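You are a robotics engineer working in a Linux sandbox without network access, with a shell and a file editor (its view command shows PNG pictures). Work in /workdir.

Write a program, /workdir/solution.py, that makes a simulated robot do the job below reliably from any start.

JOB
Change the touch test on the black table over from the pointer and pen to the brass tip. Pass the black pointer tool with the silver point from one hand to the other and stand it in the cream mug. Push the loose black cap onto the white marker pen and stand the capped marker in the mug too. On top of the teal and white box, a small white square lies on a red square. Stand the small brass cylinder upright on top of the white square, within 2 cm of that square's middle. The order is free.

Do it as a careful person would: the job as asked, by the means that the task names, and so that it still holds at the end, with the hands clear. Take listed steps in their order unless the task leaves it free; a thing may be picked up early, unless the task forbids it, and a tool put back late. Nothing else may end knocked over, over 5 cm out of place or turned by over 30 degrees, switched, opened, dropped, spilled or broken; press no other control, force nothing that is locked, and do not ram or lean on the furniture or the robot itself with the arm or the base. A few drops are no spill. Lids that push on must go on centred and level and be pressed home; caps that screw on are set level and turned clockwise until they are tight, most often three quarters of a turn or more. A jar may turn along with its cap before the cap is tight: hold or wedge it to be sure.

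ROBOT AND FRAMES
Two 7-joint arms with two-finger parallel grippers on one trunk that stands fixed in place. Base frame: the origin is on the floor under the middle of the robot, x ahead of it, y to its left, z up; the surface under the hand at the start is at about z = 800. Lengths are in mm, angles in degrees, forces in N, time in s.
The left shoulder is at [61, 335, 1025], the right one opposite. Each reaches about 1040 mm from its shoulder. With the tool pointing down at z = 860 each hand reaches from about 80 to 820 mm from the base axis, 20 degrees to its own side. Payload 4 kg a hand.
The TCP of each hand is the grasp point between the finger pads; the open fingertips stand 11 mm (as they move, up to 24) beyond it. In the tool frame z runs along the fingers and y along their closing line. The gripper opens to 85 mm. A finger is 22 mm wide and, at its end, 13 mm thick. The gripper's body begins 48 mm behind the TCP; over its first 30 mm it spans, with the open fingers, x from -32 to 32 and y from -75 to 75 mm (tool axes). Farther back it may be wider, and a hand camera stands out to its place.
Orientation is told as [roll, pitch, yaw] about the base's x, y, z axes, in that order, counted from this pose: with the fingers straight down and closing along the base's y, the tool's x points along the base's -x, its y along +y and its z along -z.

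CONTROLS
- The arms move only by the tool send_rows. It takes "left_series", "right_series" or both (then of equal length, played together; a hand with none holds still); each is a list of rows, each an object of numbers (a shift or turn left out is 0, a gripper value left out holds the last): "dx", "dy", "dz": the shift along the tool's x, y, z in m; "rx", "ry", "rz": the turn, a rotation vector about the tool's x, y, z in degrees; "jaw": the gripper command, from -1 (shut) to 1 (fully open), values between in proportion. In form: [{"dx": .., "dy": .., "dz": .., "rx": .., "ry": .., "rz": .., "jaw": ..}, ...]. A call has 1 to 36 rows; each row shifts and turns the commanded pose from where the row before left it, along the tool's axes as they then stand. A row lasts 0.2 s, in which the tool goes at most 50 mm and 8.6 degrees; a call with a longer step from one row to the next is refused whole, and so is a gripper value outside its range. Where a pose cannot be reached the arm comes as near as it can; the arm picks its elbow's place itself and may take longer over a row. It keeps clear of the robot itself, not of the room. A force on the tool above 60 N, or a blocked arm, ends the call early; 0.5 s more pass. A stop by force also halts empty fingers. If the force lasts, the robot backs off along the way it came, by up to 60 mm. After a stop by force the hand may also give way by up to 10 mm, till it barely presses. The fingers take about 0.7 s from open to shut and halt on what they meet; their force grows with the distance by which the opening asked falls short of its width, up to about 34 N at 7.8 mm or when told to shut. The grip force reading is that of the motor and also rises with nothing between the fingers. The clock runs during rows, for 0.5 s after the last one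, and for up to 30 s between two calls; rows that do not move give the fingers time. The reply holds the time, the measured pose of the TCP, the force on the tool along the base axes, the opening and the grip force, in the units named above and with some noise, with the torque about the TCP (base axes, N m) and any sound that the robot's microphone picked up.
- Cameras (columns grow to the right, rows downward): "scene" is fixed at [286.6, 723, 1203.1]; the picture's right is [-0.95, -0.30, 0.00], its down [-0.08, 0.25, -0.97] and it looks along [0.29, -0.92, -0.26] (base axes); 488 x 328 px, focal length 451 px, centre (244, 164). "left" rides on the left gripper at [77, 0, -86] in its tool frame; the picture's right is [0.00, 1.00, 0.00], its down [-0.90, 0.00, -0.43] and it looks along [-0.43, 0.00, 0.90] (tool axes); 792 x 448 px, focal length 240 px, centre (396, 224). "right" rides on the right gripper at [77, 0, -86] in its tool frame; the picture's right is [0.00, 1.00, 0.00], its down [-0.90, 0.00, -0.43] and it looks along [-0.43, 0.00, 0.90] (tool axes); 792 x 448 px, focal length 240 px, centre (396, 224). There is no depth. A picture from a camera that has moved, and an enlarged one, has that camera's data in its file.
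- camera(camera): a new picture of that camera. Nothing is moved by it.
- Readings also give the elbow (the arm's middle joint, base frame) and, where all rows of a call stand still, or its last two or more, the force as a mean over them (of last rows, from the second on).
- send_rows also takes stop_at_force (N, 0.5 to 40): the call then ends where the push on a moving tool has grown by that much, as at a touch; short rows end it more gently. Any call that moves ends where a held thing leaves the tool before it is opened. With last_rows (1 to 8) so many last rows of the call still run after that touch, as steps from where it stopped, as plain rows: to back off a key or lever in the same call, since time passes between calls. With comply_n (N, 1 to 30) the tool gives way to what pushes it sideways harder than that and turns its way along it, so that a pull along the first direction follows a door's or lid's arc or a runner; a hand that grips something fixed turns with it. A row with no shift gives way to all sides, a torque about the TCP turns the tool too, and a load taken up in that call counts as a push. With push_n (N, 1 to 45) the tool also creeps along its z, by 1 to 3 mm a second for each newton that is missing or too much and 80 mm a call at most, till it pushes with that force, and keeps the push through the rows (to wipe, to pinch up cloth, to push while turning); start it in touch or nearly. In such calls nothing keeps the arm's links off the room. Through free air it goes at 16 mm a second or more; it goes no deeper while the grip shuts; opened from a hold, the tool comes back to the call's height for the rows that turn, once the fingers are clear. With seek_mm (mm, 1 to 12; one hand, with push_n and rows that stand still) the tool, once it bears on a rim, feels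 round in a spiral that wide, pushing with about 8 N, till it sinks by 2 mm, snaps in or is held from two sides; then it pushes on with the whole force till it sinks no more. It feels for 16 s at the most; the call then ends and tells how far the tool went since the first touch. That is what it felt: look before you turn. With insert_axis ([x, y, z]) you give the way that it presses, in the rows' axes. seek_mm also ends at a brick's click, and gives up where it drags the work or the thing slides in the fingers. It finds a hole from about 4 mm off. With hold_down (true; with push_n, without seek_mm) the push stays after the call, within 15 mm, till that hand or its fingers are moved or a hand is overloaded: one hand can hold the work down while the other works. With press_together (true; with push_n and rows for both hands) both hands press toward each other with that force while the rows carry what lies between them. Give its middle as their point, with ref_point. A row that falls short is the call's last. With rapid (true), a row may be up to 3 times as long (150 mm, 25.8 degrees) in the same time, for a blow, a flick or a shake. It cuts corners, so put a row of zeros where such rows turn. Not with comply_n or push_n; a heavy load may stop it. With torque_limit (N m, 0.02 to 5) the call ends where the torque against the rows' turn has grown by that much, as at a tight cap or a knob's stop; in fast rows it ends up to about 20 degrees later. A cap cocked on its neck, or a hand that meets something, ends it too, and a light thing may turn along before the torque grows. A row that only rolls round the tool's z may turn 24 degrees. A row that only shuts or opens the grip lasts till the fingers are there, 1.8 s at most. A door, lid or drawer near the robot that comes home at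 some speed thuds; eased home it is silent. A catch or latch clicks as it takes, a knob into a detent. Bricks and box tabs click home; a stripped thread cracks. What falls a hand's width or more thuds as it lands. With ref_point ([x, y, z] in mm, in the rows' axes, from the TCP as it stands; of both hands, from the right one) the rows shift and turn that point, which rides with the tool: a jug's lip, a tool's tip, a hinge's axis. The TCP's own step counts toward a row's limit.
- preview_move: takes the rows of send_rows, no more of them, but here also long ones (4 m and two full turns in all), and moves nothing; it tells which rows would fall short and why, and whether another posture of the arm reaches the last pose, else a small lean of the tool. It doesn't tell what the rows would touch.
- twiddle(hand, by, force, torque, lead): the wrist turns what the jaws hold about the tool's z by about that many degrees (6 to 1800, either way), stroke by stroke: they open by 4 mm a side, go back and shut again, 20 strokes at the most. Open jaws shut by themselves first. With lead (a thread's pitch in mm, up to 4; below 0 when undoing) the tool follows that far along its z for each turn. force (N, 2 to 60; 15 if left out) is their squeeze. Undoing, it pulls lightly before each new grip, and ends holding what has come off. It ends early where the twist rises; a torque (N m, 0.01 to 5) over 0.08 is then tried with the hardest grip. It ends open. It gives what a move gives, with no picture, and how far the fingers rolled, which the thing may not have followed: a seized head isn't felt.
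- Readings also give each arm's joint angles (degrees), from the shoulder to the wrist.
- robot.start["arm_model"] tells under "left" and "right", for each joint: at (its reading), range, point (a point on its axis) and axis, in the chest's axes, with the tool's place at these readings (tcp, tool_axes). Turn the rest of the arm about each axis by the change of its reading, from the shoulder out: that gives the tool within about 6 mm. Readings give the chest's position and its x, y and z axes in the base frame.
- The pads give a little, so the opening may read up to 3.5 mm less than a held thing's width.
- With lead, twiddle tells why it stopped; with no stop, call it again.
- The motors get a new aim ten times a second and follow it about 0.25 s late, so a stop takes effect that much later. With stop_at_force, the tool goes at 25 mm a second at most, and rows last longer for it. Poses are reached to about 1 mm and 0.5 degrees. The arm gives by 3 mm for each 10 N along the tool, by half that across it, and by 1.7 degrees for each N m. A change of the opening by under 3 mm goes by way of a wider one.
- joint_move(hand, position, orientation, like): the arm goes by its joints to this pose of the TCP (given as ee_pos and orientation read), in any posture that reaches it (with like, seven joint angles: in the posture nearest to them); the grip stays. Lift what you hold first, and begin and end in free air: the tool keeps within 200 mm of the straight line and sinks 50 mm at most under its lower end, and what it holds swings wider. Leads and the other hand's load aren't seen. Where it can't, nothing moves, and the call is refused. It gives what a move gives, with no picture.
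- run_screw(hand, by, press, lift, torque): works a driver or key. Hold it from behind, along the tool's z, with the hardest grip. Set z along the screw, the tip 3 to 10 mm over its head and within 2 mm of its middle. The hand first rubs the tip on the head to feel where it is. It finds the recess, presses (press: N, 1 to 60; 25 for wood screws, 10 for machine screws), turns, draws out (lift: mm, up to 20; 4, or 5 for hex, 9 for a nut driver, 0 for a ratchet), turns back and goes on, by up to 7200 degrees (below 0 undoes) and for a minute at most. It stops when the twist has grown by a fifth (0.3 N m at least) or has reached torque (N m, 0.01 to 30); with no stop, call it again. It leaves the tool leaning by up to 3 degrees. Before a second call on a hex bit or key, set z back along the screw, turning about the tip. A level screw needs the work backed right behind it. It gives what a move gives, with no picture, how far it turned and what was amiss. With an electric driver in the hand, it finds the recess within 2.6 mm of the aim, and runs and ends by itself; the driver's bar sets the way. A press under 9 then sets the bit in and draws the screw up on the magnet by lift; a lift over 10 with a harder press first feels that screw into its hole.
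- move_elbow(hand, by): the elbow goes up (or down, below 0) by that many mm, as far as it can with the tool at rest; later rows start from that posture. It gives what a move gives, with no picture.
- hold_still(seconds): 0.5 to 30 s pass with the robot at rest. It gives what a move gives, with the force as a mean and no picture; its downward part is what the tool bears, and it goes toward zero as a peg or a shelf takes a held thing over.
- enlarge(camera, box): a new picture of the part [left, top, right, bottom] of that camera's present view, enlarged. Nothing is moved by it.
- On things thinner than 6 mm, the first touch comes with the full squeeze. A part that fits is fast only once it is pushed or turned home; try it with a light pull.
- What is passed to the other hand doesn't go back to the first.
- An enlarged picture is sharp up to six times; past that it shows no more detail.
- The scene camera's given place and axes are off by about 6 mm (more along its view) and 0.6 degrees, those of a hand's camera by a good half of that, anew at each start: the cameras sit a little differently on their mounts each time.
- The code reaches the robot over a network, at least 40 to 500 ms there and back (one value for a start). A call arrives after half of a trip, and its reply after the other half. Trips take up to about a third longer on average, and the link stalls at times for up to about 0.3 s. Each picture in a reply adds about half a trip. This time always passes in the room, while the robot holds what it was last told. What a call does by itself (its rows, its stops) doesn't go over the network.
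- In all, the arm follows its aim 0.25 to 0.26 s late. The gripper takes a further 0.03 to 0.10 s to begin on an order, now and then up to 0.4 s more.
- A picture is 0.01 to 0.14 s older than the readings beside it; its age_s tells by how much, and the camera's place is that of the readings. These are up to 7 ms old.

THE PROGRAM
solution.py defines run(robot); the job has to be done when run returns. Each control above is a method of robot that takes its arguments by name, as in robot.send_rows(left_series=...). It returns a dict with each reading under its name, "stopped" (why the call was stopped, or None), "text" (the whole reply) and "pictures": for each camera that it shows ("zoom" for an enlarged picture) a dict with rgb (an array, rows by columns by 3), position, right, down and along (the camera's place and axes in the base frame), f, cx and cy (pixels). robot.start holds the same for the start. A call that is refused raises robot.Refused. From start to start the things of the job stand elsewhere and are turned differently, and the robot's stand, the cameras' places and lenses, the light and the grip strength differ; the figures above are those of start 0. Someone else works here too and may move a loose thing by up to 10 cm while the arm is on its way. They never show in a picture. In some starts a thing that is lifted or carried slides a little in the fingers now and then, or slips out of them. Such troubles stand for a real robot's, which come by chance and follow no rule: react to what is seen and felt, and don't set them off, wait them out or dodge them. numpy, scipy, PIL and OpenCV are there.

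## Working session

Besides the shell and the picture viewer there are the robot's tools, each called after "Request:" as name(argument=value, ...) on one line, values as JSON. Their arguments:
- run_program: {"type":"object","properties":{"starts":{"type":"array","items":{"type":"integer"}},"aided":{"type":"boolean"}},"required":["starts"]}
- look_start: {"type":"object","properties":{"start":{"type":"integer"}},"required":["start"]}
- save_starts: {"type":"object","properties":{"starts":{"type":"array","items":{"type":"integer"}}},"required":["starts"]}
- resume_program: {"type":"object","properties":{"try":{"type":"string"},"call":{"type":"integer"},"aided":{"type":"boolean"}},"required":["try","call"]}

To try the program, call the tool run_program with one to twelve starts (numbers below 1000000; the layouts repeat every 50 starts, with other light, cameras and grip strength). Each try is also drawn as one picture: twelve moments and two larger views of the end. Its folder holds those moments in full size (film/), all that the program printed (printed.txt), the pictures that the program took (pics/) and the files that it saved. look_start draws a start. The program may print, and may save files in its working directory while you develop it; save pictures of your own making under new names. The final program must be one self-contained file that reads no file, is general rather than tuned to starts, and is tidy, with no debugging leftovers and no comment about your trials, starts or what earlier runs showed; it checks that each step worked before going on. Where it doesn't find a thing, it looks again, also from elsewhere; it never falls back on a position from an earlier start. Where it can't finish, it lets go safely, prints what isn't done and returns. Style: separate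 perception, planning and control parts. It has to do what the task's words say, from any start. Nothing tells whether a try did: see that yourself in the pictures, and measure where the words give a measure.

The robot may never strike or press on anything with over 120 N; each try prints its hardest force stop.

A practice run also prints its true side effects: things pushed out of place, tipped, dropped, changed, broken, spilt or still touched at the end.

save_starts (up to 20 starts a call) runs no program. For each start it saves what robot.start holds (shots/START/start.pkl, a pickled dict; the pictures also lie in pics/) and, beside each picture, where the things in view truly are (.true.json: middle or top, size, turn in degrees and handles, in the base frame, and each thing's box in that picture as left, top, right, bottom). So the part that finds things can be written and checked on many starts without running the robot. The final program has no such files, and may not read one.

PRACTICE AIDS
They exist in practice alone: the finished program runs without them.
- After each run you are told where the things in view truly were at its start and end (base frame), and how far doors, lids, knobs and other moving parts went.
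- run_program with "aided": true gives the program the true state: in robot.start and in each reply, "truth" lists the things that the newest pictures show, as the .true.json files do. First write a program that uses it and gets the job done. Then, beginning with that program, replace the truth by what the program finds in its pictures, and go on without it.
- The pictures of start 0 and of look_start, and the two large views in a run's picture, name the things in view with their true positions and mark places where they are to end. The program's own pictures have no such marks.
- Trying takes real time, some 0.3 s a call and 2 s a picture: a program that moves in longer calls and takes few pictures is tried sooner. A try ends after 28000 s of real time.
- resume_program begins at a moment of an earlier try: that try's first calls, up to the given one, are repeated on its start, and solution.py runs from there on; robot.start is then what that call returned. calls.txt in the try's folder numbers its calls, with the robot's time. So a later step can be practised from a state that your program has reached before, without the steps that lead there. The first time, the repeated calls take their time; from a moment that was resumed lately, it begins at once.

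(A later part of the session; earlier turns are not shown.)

View /workdir/dev/m1.png

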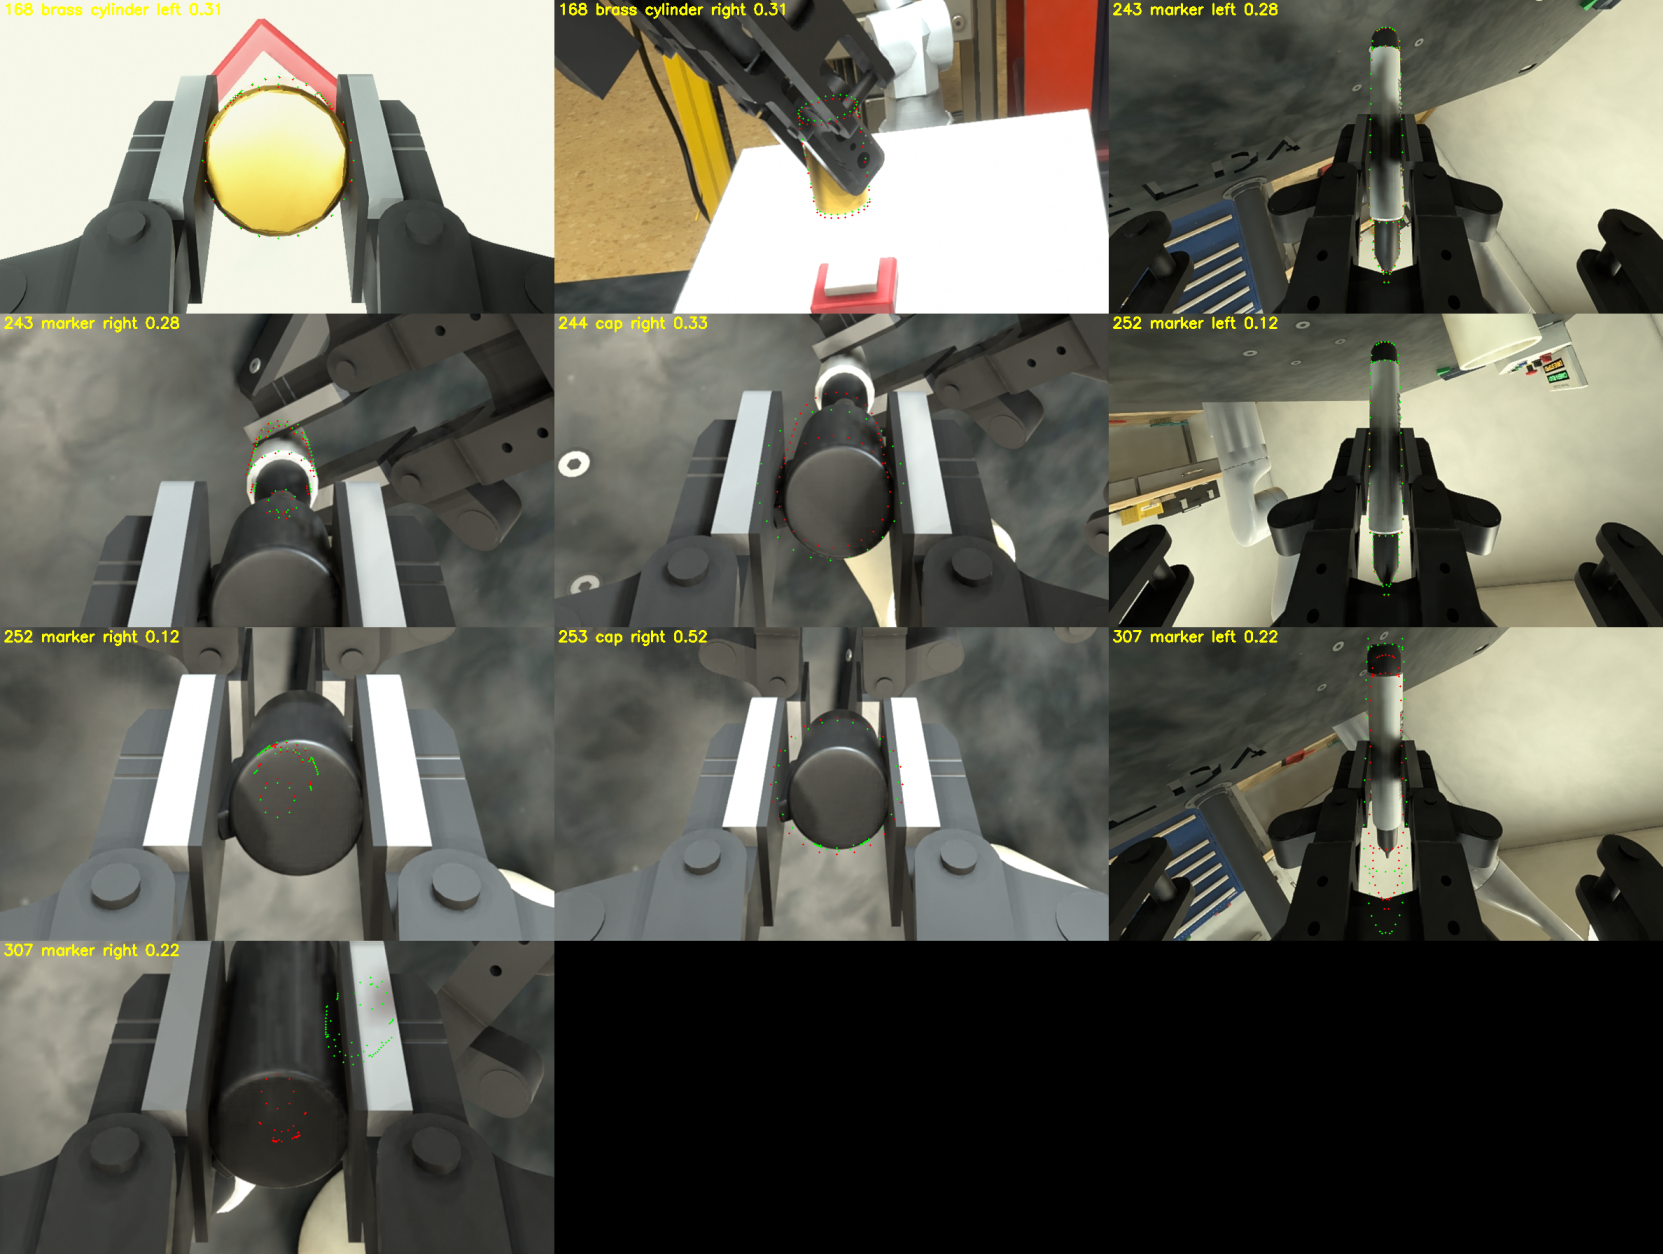

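```bash
cd /workdir; ls; ls parts dev runs; wc -l parts/*.py; cat parts/00_head.py parts/10_geometry.py parts/20_view.py
```

```text
dev
parts
pics
runs
shots
solution.py
start0
dev:
build.sh
cal.pkl
cam.py
debug.py
head.py
lib.py
m1.png
m2.png
mont.py
o2.txt
parts_old
t_cal.py
t_det.py
t_dim.py
t_plan.py
t_plan2.py
tab.py
v_held.py

parts:
00_head.py
10_geometry.py
20_view.py
22_shapes.py
24_fit.py
30_space.py
32_plans.py
40_control.py
50_skills.py
60_job.py

runs:
003_start5
004_start2
005_start10
006_start0
006_start1
006_start11
006_start13
006_start15
006_start17
006_start19
006_start23
006_start29
006_start3
006_start5
006_start7
007_start5
008_start5
   18 parts/00_head.py
  124 parts/10_geometry.py
  147 parts/20_view.py
  139 parts/22_shapes.py
  178 parts/24_fit.py
  197 parts/30_space.py
  283 parts/32_plans.py
  119 parts/40_control.py
  385 parts/50_skills.py
  113 parts/60_job.py
 1703 total
"""Change the touch test over from pointer and pen to the brass tip.

The brass cylinder is stood on the white square, the pointer is passed from hand to hand
and stood in the mug, and the marker is capped between the two hands and stood in the mug.

The file has five parts: geometry, perception, planning, control and the job itself.
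Lengths are in mm and angles in degrees; poses are 4 x 4 matrices in the base frame.
"""
import functools
import heapq
import itertools
from dataclasses import dataclass

import cv2
import numpy as np
from scipy.optimize import least_squares
from scipy.spatial.transform import Rotation

# ======================================================================================
# Geometry
# ======================================================================================

HANDS = ("left", "right")
OTHER = {"left": "right", "right": "left"}
SIDE = {"left": 1.0, "right": -1.0}
X, Y, Z = np.eye(3)
TABLE_Z = 800.0
FULL_OPENING = 85.0
CAMERA_PLACE = np.array([77.0, 0.0, -86.0])  # in the tool frame
READING_AXES = np.diag([-1.0, 1.0, -1.0])    # the tool's axes at orientation [0, 0, 0]
WORKING_AXES = np.diag([1.0, -1.0, -1.0])    # fingers down, camera on the far side


def unit(v):
    v = np.asarray(v, float)
    return v / np.maximum(np.linalg.norm(v, axis=-1, keepdims=True), 1e-9)


def heading(angle):
    """Level unit vector(s) at this angle from the base's x."""
    a = np.radians(angle)
    return np.stack([np.cos(a), np.sin(a), np.zeros_like(a)], -1)


def bearing(v):
    return np.degrees(np.arctan2(v[..., 1], v[..., 0]))


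def angle_between(a, b):
    return np.degrees(np.arccos(np.clip(np.sum(unit(a) * unit(b), -1), -1.0, 1.0)))


def wrap(angle):
    return (angle + 180.0) % 360.0 - 180.0


def make_pose(position=(0.0, 0.0, 0.0), axes=np.eye(3)):
    """Pose(s) from position(s) and axes; leading dimensions are broadcast."""
    position, axes = np.asarray(position, float), np.asarray(axes, float)
    pose = np.zeros(np.broadcast_shapes(position.shape[:-1], axes.shape[:-2]) + (4, 4))
    pose[..., :3, :3], pose[..., :3, 3], pose[..., 3, 3] = axes, position, 1.0
    return pose


def rotation(vector):
    vector = np.asarray(vector, float)
    matrices = Rotation.from_rotvec(vector.reshape(-1, 3), degrees=True).as_matrix()
    return matrices.reshape(vector.shape[:-1] + (3, 3))


def turn(axis, angle):
    """Pose(s) that only turn about an axis through the origin."""
    return make_pose(axes=rotation(np.asarray(angle, float)[..., None] * axis))


def shifted(pose, by):
    return make_pose(pose[..., :3, 3] + by, pose[..., :3, :3])


def inverse(pose):
    return np.linalg.inv(pose)


def apply(pose, points):
    """Points (m x 3) in the frame of pose(s), taken to the outer frame."""
    return np.asarray(points, float) @ np.swapaxes(pose[..., :3, :3], -1, -2) + pose[..., None, :3, 3]


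def along(pose, distance):
    """The point that lies this far along a pose's z."""
    return pose[..., :3, 3] + pose[..., :3, 2] * distance


def turned_about(pose, point, vector):
    """Pose(s) turned by rotation vector(s) about a point."""
    return shifted(make_pose(axes=rotation(vector)) @ shifted(pose, -point), point)


def distance_between(a, b, lever=100.0):
    """How far poses are apart, a turn counting as the way that it moves the end of a lever."""
    turning = np.linalg.norm(a[..., :3, :3] - b[..., :3, :3], axis=(-2, -1)) / np.sqrt(2)
    return np.linalg.norm(a[..., :3, 3] - b[..., :3, 3], axis=-1) + lever * turning


def grid(*values):
    """All combinations of the given values, one flat array for each."""
    return [g.ravel() for g in np.meshgrid(*[np.asarray(v, float) for v in values], indexing="ij")]


def swing(direction):
    """Rotation vector of the shortest turn from straight down to this direction."""
    return unit(np.cross(-Z, direction)) * angle_between(-Z, direction)[..., None]


def tool_pose(position, tilt, azimuth, twist):
    """Tool leaning by tilt so that it points toward azimuth, its camera toward twist."""
    lean = rotation(np.asarray(tilt, float)[..., None] * np.cross(heading(azimuth), Z))
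    return make_pose(position, lean @ rotation(np.asarray(twist, float)[..., None] * Z) @ WORKING_AXES)


def fingertip(opening):
    """How far the fingertips stand beyond the TCP; they swing on a parallel linkage."""
    return np.sqrt(57.15 ** 2 - (opening / 2 - 6.2) ** 2) - 33.15


def hand_boxes(opening):
    """The hand as boxes (lowest corner, highest corner) in its tool frame, fingers first."""
    tip, half = fingertip(opening), opening / 2
    wide = max(64.0, half + 33)
    one_side = [((-11, half, tip - 38), (11, half + 13, tip)),
                ((-15, half, tip - 56), (15, half + 30, tip - 33)),
                ((-20, min(half, 8), -100), (20, wide, tip - 54))]
    boxes = []
    for low, high in one_side:
        boxes += [(low, high), ((low[0], -high[1], low[2]), (high[0], -low[1], high[2]))]
    return np.array(boxes + [((-32, -40, -80), (32, 40, -48)), ((-42, -45, -150), (42, 45, -80))], float)


def box_corners(low, high):
    return np.array(list(itertools.product(*zip(low, high))), float)


# ======================================================================================
# Perception
# ======================================================================================

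class View:
    """One picture with its camera, and where the hands were when it was taken."""

    def __init__(self, picture, hand, hands):
        self.rgb = np.ascontiguousarray(picture["rgb"], np.uint8)
        self.f, self.cx, self.cy = picture["f"], picture["cx"], picture["cy"]
        axes = np.column_stack([picture["right"], picture["down"], picture["along"]])
        self.given = make_pose(picture["position"], Rotation.from_matrix(axes).as_matrix())
        self.hand, self.hands = hand, hands
        self._edges = {}
        self.correct(np.eye(4))

    def correct(self, mount_error):
        self.pose = self.given @ mount_error
        self.eye = self.pose[:3, 3]
        self._depth = None

    def project(self, points):
        """Pixel indices of points; those behind the camera land far outside the picture."""
        p = (points - self.eye) @ self.pose[:3, :3]
        depth = np.maximum(p[..., 2:], 1e-2)
        return (self.f * p[..., :2] / depth + (self.cx - 0.5, self.cy - 0.5)).astype(np.float32)

    def on_level(self, pixels, z):
        """Where the rays through these pixels meet the height z."""
        flat = (np.asarray(pixels, float) + 0.5 - (self.cx, self.cy)) / self.f
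        rays = np.concatenate([flat, np.ones_like(flat[..., :1])], -1) @ self.pose[:3, :3].T
        return self.eye + rays * (z - self.eye[2]) / rays[..., 2:]

    def pixel_size(self, point):
        return max(self.depth_of(point), 1.0) / self.f

    def edges(self, level):
        """The edge field of the picture after halving it this many times."""
        if level not in self._edges:
            image = self.rgb
            for _ in range(level):
                image = cv2.pyrDown(image)
            self._edges[level] = edge_field(image)
        return self._edges[level]

    def depth_of(self, points):
        return (points - self.eye) @ self.pose[:3, 2]

    def shows(self, points):
        """Whether points lie in the picture and are not hidden by a hand."""
        if self._depth is None:
            self._depth = np.full(self.rgb.shape[:2], 1e4, np.float32)
            parts = [apply(tool, box_corners(low - 0.5, high + 0.5))
                     for tool, opening in self.hands.values() for low, high in hand_boxes(opening)]
            for corners in sorted(parts, key=lambda part: -self.depth_of(part).mean()):
                depths = self.depth_of(corners)
                if np.sum(depths > 5) >= 3:
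                    pixels = self.project(corners[depths > 5]).round().astype(np.int32)
                    cv2.fillConvexPoly(self._depth, cv2.convexHull(pixels), float(depths.mean()))
            self._depth[[0, 1, -2, -1]] = self._depth[:, [0, 1, -2, -1]] = 0
        return sample(self._depth, self.project(points), cv2.INTER_NEAREST) > np.abs(self.depth_of(points))


def sample(image, pixels, method=cv2.INTER_LINEAR):
    """Interpolated image values at pixel indices of any shape; zero outside."""
    flat = pixels.reshape(-1, 2)
    rows = np.concatenate([flat, np.zeros((-len(flat) % 256, 2), np.float32)]).reshape(-1, 256, 2)
    values = cv2.remap(image, rows, None, method)
    return values.reshape((-1,) + image.shape[2:])[:len(flat)].reshape(pixels.shape[:-1] + image.shape[2:])


def level_grid(area, z, step):
    """Points of a level map over area = (x0, x1, y0, y1); rows go along x, columns along y."""
    x, y = np.meshgrid(np.arange(area[0], area[1], step), np.arange(area[2], area[3], step), indexing="ij")
    return np.stack([x, y, np.full(x.shape, z)], -1)


def blur(image, sigma):
    return cv2.GaussianBlur(image, (0, 0), sigma)


# --- calibration of the hand cameras on the table's mottling ---------------------------

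def table_pattern(view, points):
    """The table's mottling as a level map, and where that map is valid."""
    pixels = view.project(points)
    grey = np.log(sample(view.rgb, pixels).astype(np.float32).mean(-1) + 10)
    valid = view.shows(points) & (grey < np.log(170))
    valid &= (view.eye[2] - points[..., 2]) > 0.55 * np.linalg.norm(points - view.eye, axis=-1)
    valid = cv2.erode(valid.astype(np.uint8), np.ones((5, 5), np.uint8))
    return np.clip(blur(grey, 1.0) - blur(grey, 4.0), -0.08, 0.08), valid


def match_patches(first, second, reach, half=15):
    """Map indices of patches in the first pattern and of the same patches in the second."""
    (a, a_valid), (b, b_valid) = first, second
    both = cv2.erode(a_valid & b_valid, np.ones((2 * half + 1, 2 * half + 1), np.uint8))
    edge = half + reach
    matches = []
    for i in range(edge, a.shape[0] - edge, half + 5):
        for j in range(edge, a.shape[1] - edge, half + 5):
            if not both[i, j]:
                continue
            likeness = cv2.matchTemplate(b[i - edge:i + edge + 1, j - edge:j + edge + 1],
                                         a[i - half:i + half + 1, j - half:j + half + 1], cv2.TM_CCOEFF_NORMED)
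            u, v = np.unravel_index(likeness.argmax(), likeness.shape)
            if likeness[u, v] > 0.65 and 0 < min(u, v) and max(u, v) < 2 * reach:
                du, dv = [(c[0] - c[2]) / (2 * (c[0] - 2 * c[1] + c[2]) - 1e-9)
                          for c in (likeness[u - 1:u + 2, v], likeness[u, v - 1:v + 2])]
                matches.append((i, j, i + u + du - reach, j + v + dv - reach))
    return np.array(matches).reshape(-1, 4)


def calibrate(views, area=(200, 950, -550, 350), step=1.5):
    """Mount errors of both hand cameras that make all views agree on the table's pattern."""
    points = level_grid(area, TABLE_Z, step)
    errors = np.zeros(12)

    def mounts(values):
        return {hand: make_pose(v[:3], rotation(v[3:])) for hand, v in zip(HANDS, values.reshape(2, 6))}

    def set_mounts(values):
        poses = mounts(values)
        for view in views:
            view.correct(poses[view.hand])

    def pixels_of(view, indices):
        return view.project(points[0, 0] + step * np.pad(indices, ((0, 0), (0, 1))))

    def disagreement(values):
        set_mounts(values)
        gaps = [(a.on_level(pa, TABLE_Z) - b.on_level(pb, TABLE_Z))[:, :2].ravel() for a, pa, b, pb in pairs]
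        return np.concatenate(gaps + [values / np.tile([20, 20, 20, 2, 2, 2], 2)])

    for reach in (12, 4):
        set_mounts(errors)
        patterns = [table_pattern(view, points) for view in views]
        pairs = []
        for (a, first), (b, second) in itertools.combinations(zip(views, patterns), 2):
            found = match_patches(first, second, reach)
            if len(found) >= 5:
                pairs.append((a, pixels_of(a, found[:, :2]), b, pixels_of(b, found[:, 2:])))
        errors = least_squares(disagreement, errors, loss="cauchy", f_scale=reach / 10, max_nfev=30).x
    set_mounts(errors)
    return mounts(errors)
```

```bash
cd /workdir; cat parts/22_shapes.py parts/24_fit.py
```

```text
# --- what the things look like ---------------------------------------------------------

def ring(z, radius, facing, weight=1.0, count=16):
    """Outline samples (point, tangent, two face normals, weight) of a rim about the z axis."""
    radial = heading(np.arange(count) * 360.0 / count)
    return [(radius * n + z * Z, np.cross(Z, n), n, facing * Z, weight) for n in radial]


def edge(start, end, normals, count, weight=1.0):
    """Outline samples of the straight edge between two faces."""
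    start, end = np.array(start, float), np.array(end, float)
    return [(start + (end - start) * (k + 0.5) / count, unit(end - start), *normals, weight) for k in range(count)]


def lid(half_x, half_y, count):
    """Outline samples of a rectangular top face at z = 0."""
    corners = [(half_x, half_y, 0), (-half_x, half_y, 0), (-half_x, -half_y, 0), (half_x, -half_y, 0)]
    return [s for a, b in zip(corners, corners[1:] + corners[:1]) for s in edge(a, b, (Z, Z), count)]


def flanks(z0, r0, z1, r1, count, weight=1.0):
    """Samples (z, radius, slope, side, weight) of the two flanks of a cylinder or cone."""
    return [(z0 + (z1 - z0) * t, r0 + (r1 - r0) * t, (r1 - r0) / (z1 - z0), side, weight)
            for t in (np.arange(count) + 0.5) / count for side in (-1, 1)]


def on_axis(tint, *distances):
    return [(tint, (0, 0, z)) for z in distances]


def pointer_body():
    """Edges of the pointer's chamfered body and of the screws in its face."""
    section = np.array([(11, 8, 0), (7, 12, 0), (-7, 12, 0), (-11, 8, 0),
                        (-11, -8, 0), (-7, -12, 0), (7, -12, 0), (11, -8, 0)], float)
    normals = unit(np.cross(np.roll(section, -1, 0) - section, Z))
    samples = []
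    for k, corner in enumerate(section):
        following, normal = section[(k + 1) % 8], normals[k]
        samples += edge(corner + 3 * Z, corner + 66 * Z, (normals[k - 1], normal), 6, 0.7)
        samples += edge(0.75 * corner, 0.75 * following, (normal - Z, -Z), 2)
        samples += edge(corner + 3 * Z, following + 3 * Z, (normal - Z, normal), 2, 0.5)
        samples += edge(corner + 66 * Z, following + 66 * Z, (normal + Z, normal), 2, 0.5)
    face = turn(Y, 90)[:3, :3]
    for z in (14.5, 49.5):
        samples += [(face @ p + (11, 0, z), face @ t, X, X, w) for p, t, _, _, w in ring(0, 3.4, 1, 0.7, 6)]
    return samples


def ramp(value, zero, one):
    return np.clip((value - zero) / (one - zero), 0.0, 1.0)


TINTS = {
    "dark": lambda r, g, b: ramp(g, 190, 130) * ramp((r - b) / (r + b + 40), 0.25, 0.15),
    "white": lambda r, g, b: ramp(np.minimum(g, b + 40), 90, 150),
    "steel": lambda r, g, b: ramp(np.minimum(g, b + 20), 60, 120),
    "brass": lambda r, g, b: ramp((np.minimum(r, 1.2 * g) - b) / (r + b + 30), 0.08, 0.22),
    "red": lambda r, g, b: ramp(r - np.maximum(g, b), 8, 30),
}


class Shape:
    """A thing's outline and colours in its own frame; z runs from its back end to its front end."""

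    def __init__(self, name, length, radius, edges, limbs=(), tints=(), rests=(), solids=None):
        self.name, self.length, self.radius, self.rests = name, length, radius, rests
        self.points, self.tangents, self.normal_a, self.normal_b, self.weights = map(np.array, zip(*edges))
        self.limbs = np.array(limbs, float).reshape(-1, 5)
        self.tints = {name: np.array([p for t, p in tints if t == name], float) for name in sorted({t for t, _ in tints})}
        self.solids = solids or [(0.0, length, radius)]
        self.reversal = make_pose(length * Z) @ turn(X, 180)

    def middle(self, pose):
        return along(pose, self.length / 2)

    def outline(self, eyes):
        """Points, tangents and weights of the outline as seen from each eye (own frame)."""
        n = len(eyes)
        seen = [eyes @ normal.T > np.sum(normal * self.points, -1) for normal in (self.normal_a, self.normal_b)]
        z, radius, slope, side, weight = self.limbs.T
        cosine = (radius + slope * (eyes[:, 2:] - z)) / (np.hypot(eyes[:, :1], eyes[:, 1:2]) + 1e-6)
        radial = heading(bearing(eyes)[:, None] + side * np.degrees(np.arccos(np.clip(cosine, -1, 1))))
        points = np.concatenate([np.tile(self.points, (n, 1, 1)), radial * radius[:, None] + z[:, None] * Z], 1)
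        tangents = np.concatenate([np.tile(self.tangents, (n, 1, 1)), radial * slope[:, None] + Z], 1)
        weights = np.concatenate([(seen[0] | seen[1]) * self.weights, (np.abs(cosine) < 1) * weight], 1)
        return points, tangents, weights


@dataclass
class Rest:
    """A way to rest: the pose over the origin of the support, and how its look repeats with yaw."""
    pose: np.ndarray
    level: float
    period: float


def lying(length, radius, period=360):
    return Rest(make_pose((-length / 2, 0, radius), turn(Y, 90)[:3, :3] @ turn(Z, 180)[:3, :3]), radius, period)


def standing(length):
    return Rest(make_pose((0, 0, length), WORKING_AXES), length, 0)


def flat(height, period):
    return Rest(make_pose((0, 0, height)), height, period)


MUG_BORE, MUG_DEPTH = 35.5, 87.0
BARREL_END = 100.0
BARREL_EDGES = ring(0, 5.5, -1, 0.5) + ring(12.5, 8.3, 0) + ring(BARREL_END, 8.3, 0)
BARREL_LIMBS = flanks(4, 7.8, 12, 7.8, 2) + flanks(13, 8.5, 99, 8.5, 10)
BARREL_TINTS = on_axis("white", 22, 28, 34, 56, 78, 84, 90) + on_axis("dark", 3, 110)

POINTER = Shape("pointer", 118.0, 12.0, pointer_body() + ring(78.5, 7.5, 0, 0.5, 12),
                flanks(70, 8, 78, 8, 2) + flanks(80, 4, 99.5, 4, 4, 1.5) + flanks(99.5, 4, 118, 0.9, 4, 1.5),
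                on_axis("dark", 4, 26, 32, 38, 60) + on_axis("steel", 76, 88, 94, 100, 106),
                [lying(118, 11)], [(0, 70, 12.5), (70, 79, 8), (79, 118, 4)])
MARKER = Shape("marker", 129.0, 8.5, BARREL_EDGES + ring(122, 3, 1, 0.5, 8),
               BARREL_LIMBS + flanks(102, 6.3, 115.5, 6.3, 4, 1.5) + flanks(115.5, 6.3, 122, 3, 2, 1.5)
               + flanks(122, 1.7, 129, 0.8, 2), BARREL_TINTS, [lying(129, 8.5)], [(0, 100, 8.5), (100, 129, 6)])
CAPPED = Shape("capped marker", 142.0, 9.0, BARREL_EDGES + ring(142, 9, 1),
               BARREL_LIMBS + flanks(102, 9.1, 141, 9.1, 7, 1.5), BARREL_TINTS + on_axis("dark", 130),
               [lying(142, 8.8)])
CAP = Shape("cap", 42.0, 9.1, ring(0, 9.0, -1, 1.0, 24) + ring(42, 9.1, 1, 0.7, 24), flanks(1, 9.1, 42, 9.1, 7),
            on_axis("dark", 2, 14, 28, 40), [standing(42), lying(42, 9.1, 180)])
BRASS = Shape("brass cylinder", 40.0, 12.5, ring(0, 12.3, -1, 1.0, 24) + ring(40, 12.3, 1, 0.7, 24),
              flanks(1, 12.5, 39, 12.5, 6), on_axis("brass", 1, 8, 16, 24, 32), [standing(40), lying(40, 12.5, 180)])
MUG = Shape("mug", 95.0, 39.5, ring(0, 39.5, -1, 1.0, 36) + ring(0, 35.7, -1, 0.5, 36), flanks(5, 39.5, 85, 39, 6),
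            [("white", 37.5 * n) for n in heading(np.arange(0, 360, 30))], [standing(95)])
BOX = Shape("box", 0.0, 200.0, lid(111, 165, 16),
            tints=[("white", (x, y, 0)) for x in (-100, 0, 100) for y in (-150, -75, 75, 150)], rests=[flat(80, 180)])
RED_SQUARE = Shape("red square", 0.0, 28.0, lid(19.5, 19.5, 8),
                   tints=[("red", (x, y, 0)) for x in (-16.5, 16.5) for y in (-16.5, -8, 8, 16.5)]
                   + [("red", (x, y, 0)) for x in (-8, 8) for y in (-16.5, 16.5)], rests=[flat(12, 90)])
WHITE_SQUARE = Shape("white square", 0.0, 18.0, lid(12.3, 12.3, 8),
                     tints=[("white", (x, y, 0)) for x in (-9, 0, 9) for y in (-9, 0, 9)], rests=[flat(5, 90)])


# --- fitting shapes to pictures --------------------------------------------------------

def edge_field(rgb):
    """Edge direction (as cosine and sine of twice its angle) times a saturating strength."""
    image = blur(np.sqrt(rgb.astype(np.float32) + 15), 0.8)
    grey = image.mean(-1, keepdims=True)
    image = np.concatenate([grey, 0.35 * (image - grey)], -1)
    gx, gy = cv2.Sobel(image, cv2.CV_32F, 1, 0) / 8, cv2.Sobel(image, cv2.CV_32F, 0, 1) / 8
    xx, yy, xy = (gx * gx).sum(-1), (gy * gy).sum(-1), (gx * gy).sum(-1)
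    strength = np.sqrt(xx + yy) + 1e-6
    floor = 0.7 * blur(strength, 4.0) + 1.2 * np.median(strength) + 0.005
    return np.stack([xx - yy, 2 * xy], -1) / (strength * (strength + floor))[..., None]


def doubled(du, dv):
    """Cosine and sine of twice the angle of the normal to the direction (du, dv)."""
    return np.stack([dv * dv - du * du, -2 * du * dv], -1) / (du * du + dv * dv + 1e-12)[..., None]


def tint_of(name, rgb):
    return TINTS[name](*np.moveaxis(rgb.astype(np.float32), -1, 0))


def view_score(shape, poses, view, grain):
    """How well one view shows the shape at each pose, from 0 to 1."""
    points, tangents, weights = shape.outline(apply(inverse(poses), [view.eye])[:, 0])
    points = apply(poses, points)
    pixels = view.project(points)
    steps = view.project(points + 0.5 * tangents @ np.swapaxes(poses[:, :3, :3], 1, 2)) - pixels
    level = int(np.clip(np.round(np.log2(grain / view.pixel_size(points[:, 0].mean(0)))), 0, 4))
    fits = np.sum(sample(view.edges(level), pixels / 2 ** level) * doubled(steps[..., 0], steps[..., 1]), -1)
    shown = weights * view.shows(points)
    score = np.sum(shown * fits, -1) / np.maximum(shown.sum(-1), 0.6 * weights.sum(-1) + 1e-6)
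    for name, spots in shape.tints.items():
        spots = apply(poses, spots)
        clear = view.shows(spots)
        match = np.sum(clear * tint_of(name, sample(view.rgb, view.project(spots))), -1)
        score = score * (0.3 + 0.7 * (match + 0.1) / (clear.sum(-1) + 0.1))
    return score


def score_poses(shape, poses, views, grain, holder=None):
    """Joint score of poses; with a holder they are meant in that hand's tool frame."""
    scores = [view_score(shape, view.hands[holder][0] @ poses if holder else poses, view, grain) for view in views]
    return np.sort(scores, 0)[::-1][:max(2, (len(views) + 1) // 2)].mean(0)


def refine(shape, pose, views, pivot, motions, reach, finest, holder=None, pull=0.0):
    """The best (pose, score) within reach of a pose, searched from coarse to fine.

    Each row of motions is a shift and a turn about the pivot for one mm of one freedom;
    pull is the score that is given up for straying as far as the reach.
    """
    motions = np.array(motions, float)
    centres = np.zeros((1, len(motions)))
    step, count = reach / 3, 3
    while True:
        offsets = np.stack(grid(*[np.arange(-count, count + 1.0) * step] * len(motions)), -1)
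        trials = np.unique((centres[:, None] + offsets).reshape(-1, len(motions)).round(3), axis=0)
        poses = shifted(turned_about(pose, pivot, trials @ motions[:, 3:]), trials @ motions[:, :3])
        scores = score_poses(shape, poses, views, max(0.6 * step, finest), holder)
        order = np.argsort(pull * np.linalg.norm(trials, axis=1) / reach - scores)
        if step <= finest:
            return poses[order[0]], float(scores[order[0]])
        centres, step, count = trials[order[:4]], step / 2, 1


def shift_along(axis):
    return [*axis, 0, 0, 0]


def turn_about(axis, lever):
    return [0, 0, 0, *np.degrees(axis / lever)]


def views_of(shape, pose, views, most=6):
    """The views that show a thing best."""
    points = apply(pose, shape.points)
    showing = [view for view in views if view.shows(points).mean() > 0.4]
    return sorted(showing, key=lambda view: view.pixel_size(points[0]))[:most]


def fit_resting(shape, pose, views, reach=6.0, finest=0.5):
    """Refine the pose of a thing that rests on a level support."""
    views = views_of(shape, pose, views)
    if not views:
        return pose, 0.0
    motions = [shift_along(X), shift_along(Y)]
    if shape.length == 0 or abs(pose[2, 2]) < 0.9:
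        motions.append(turn_about(Z, max(shape.length / 2, shape.radius)))
    return refine(shape, pose, views, shape.middle(pose), motions, reach, finest)


def fit_held(shape, grip, views, holder):
    """Refine the pose of a thing in a tool frame; between the pads it can only slide and swivel."""
    motions = [shift_along(X), shift_along(Z), turn_about(Y, max(0.4 * shape.length, 35.0))]
    fits = [refine(shape, grip, views, 15 * Z, motions, reach, 0.3, holder, pull=0.001 * reach) for reach in (5.0, 18.0)]
    return max(fits, key=lambda fit: fit[1] - 0.001 * distance_between(fit[0], grip))


def fit_in_mug(shape, mug, views, front_down):
    """The best (pose, score) of a thing that stands on the mug's floor and leans on its wall."""
    x, y, lean_to, rim = grid(np.arange(-30, 31, 6), np.arange(-30, 31, 6), np.arange(0, 360, 15), (0.55, 1.0))
    feet = along(mug, MUG_DEPTH - 2) + np.outer(x, X) + np.outer(y, Y)
    down = unit(feet - mug[:3, 3] - heading(lean_to) * rim[:, None] * (MUG_BORE - shape.radius))
    poses = make_pose(feet - shape.length * down, rotation(swing(down)) @ rotation(lean_to[:, None] * Z) @ WORKING_AXES)
    poses = poses[np.hypot(x, y) < MUG_BORE - 2]
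    poses = poses if front_down else poses @ shape.reversal
    motions = [shift_along(X), shift_along(Y), turn_about(X, 60), turn_about(Y, 60)]
    likely = poses[np.argsort(-score_poses(shape, poses, views, 2.0))[:3]]
    return max((refine(shape, pose, views, shape.middle(pose), motions, 3.0, 0.6) for pose in likely), key=lambda fit: fit[1])


def propose(shape, rest, views, area, support, count, step=2.0):
    """Likely poses of a resting thing, by matching its top view to level maps of the views."""
    margin = max(shape.length / 2 if rest.period else 0, shape.radius) + 3 * step
    half = int(margin / step)
    points = level_grid(np.add(area, np.array([-1, 1, -1, 1]) * half * step), support + rest.level, step)
    maps, cover = 0.0, 0.0
    for view in views:
        shrink = int(np.clip(np.log2(step / view.pixel_size(points.mean((0, 1)))), 0, 2))
        rgb = sample(blur(view.rgb, 0.5 * 2 ** shrink), view.project(points))
        seen = cv2.erode(view.shows(points).astype(np.float32), np.ones((3, 3), np.uint8))[..., None]
        maps = maps + seen * np.dstack([edge_field(rgb)] + [tint_of(name, rgb) for name in shape.tints])
        cover = cover + seen
    maps = maps / (cover + 0.5)

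    def respond(channel, spots, weights):
        kernel = np.zeros((2 * half + 1, 2 * half + 1), np.float32)
        np.add.at(kernel, tuple(np.round(spots[:, :2] / step).astype(int).T + half), weights)
        return cv2.filter2D(maps[..., channel], -1, blur(kernel, 0.6))[half:-half, half:-half]

    spots, tangents, weights = (a[0] for a in shape.outline(apply(inverse(rest.pose), [1000 * Z])))
    yaws = np.arange(0, rest.period, np.degrees(3 * step / margin)) if rest.period else [0.0]
    responses = []
    for yaw in yaws:
        pose = turn(Z, yaw) @ rest.pose
        direction = tangents @ pose[:3, :3].T
        wanted = doubled(direction[:, 1], direction[:, 0]) * (weights / weights.sum())[:, None]
        response = sum(respond(k, apply(pose, spots), wanted[:, k]) for k in (0, 1))
        for k, tinted in enumerate(shape.tints.values()):
            response = response * (0.1 + respond(2 + k, apply(pose, tinted), 1 / len(tinted)))
        responses.append(response)
    best, best_yaw = np.max(responses, 0), np.argmax(responses, 0)
    poses = []
    for _ in range(count):
        i, j = np.unravel_index(best.argmax(), best.shape)
        place = points[i + half, j + half] - rest.level * Z
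        poses.append(make_pose(place) @ turn(Z, yaws[best_yaw[i, j]]) @ rest.pose)
        cv2.circle(best, (int(j), int(i)), int(12 / step), -1.0, -1)
    return poses


def search(shape, views, area, support=TABLE_Z, count=6):
    """Candidates (pose, score) for a thing that rests in any of its ways within an area."""
    return [fit_resting(shape, pose, views, finest=1.0)
            for rest in shape.rests for pose in propose(shape, rest, views, area, support, count)]


def around(point, reach):
    return point[0] - reach, point[0] + reach, point[1] - reach, point[1] + reach


def handle_bearing(mug, views):
    """The direction in which the mug's handle stands out."""
    bearings = np.arange(0, 360, 5.0)
    arch = [(52, 78), (62, 75), (69, 66), (72, 52), (66, 36)]
    foot = along(mug, MUG.length)
    points = np.stack([foot + r * heading(bearings) + z * Z for r, z in arch], 1)
    votes, cover = 0.0, 1.0
    for view in views:
        seen = view.shows(points)
        votes = votes + np.sum(seen * (1 - tint_of("white", sample(view.rgb, view.project(points)))), -1)
        cover = cover + seen.sum(-1)
    darkness = (votes + 0.5) / cover
    return bearings[np.argmin(darkness + 0.5 * (np.roll(darkness, 1) + np.roll(darkness, -1)))]
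```

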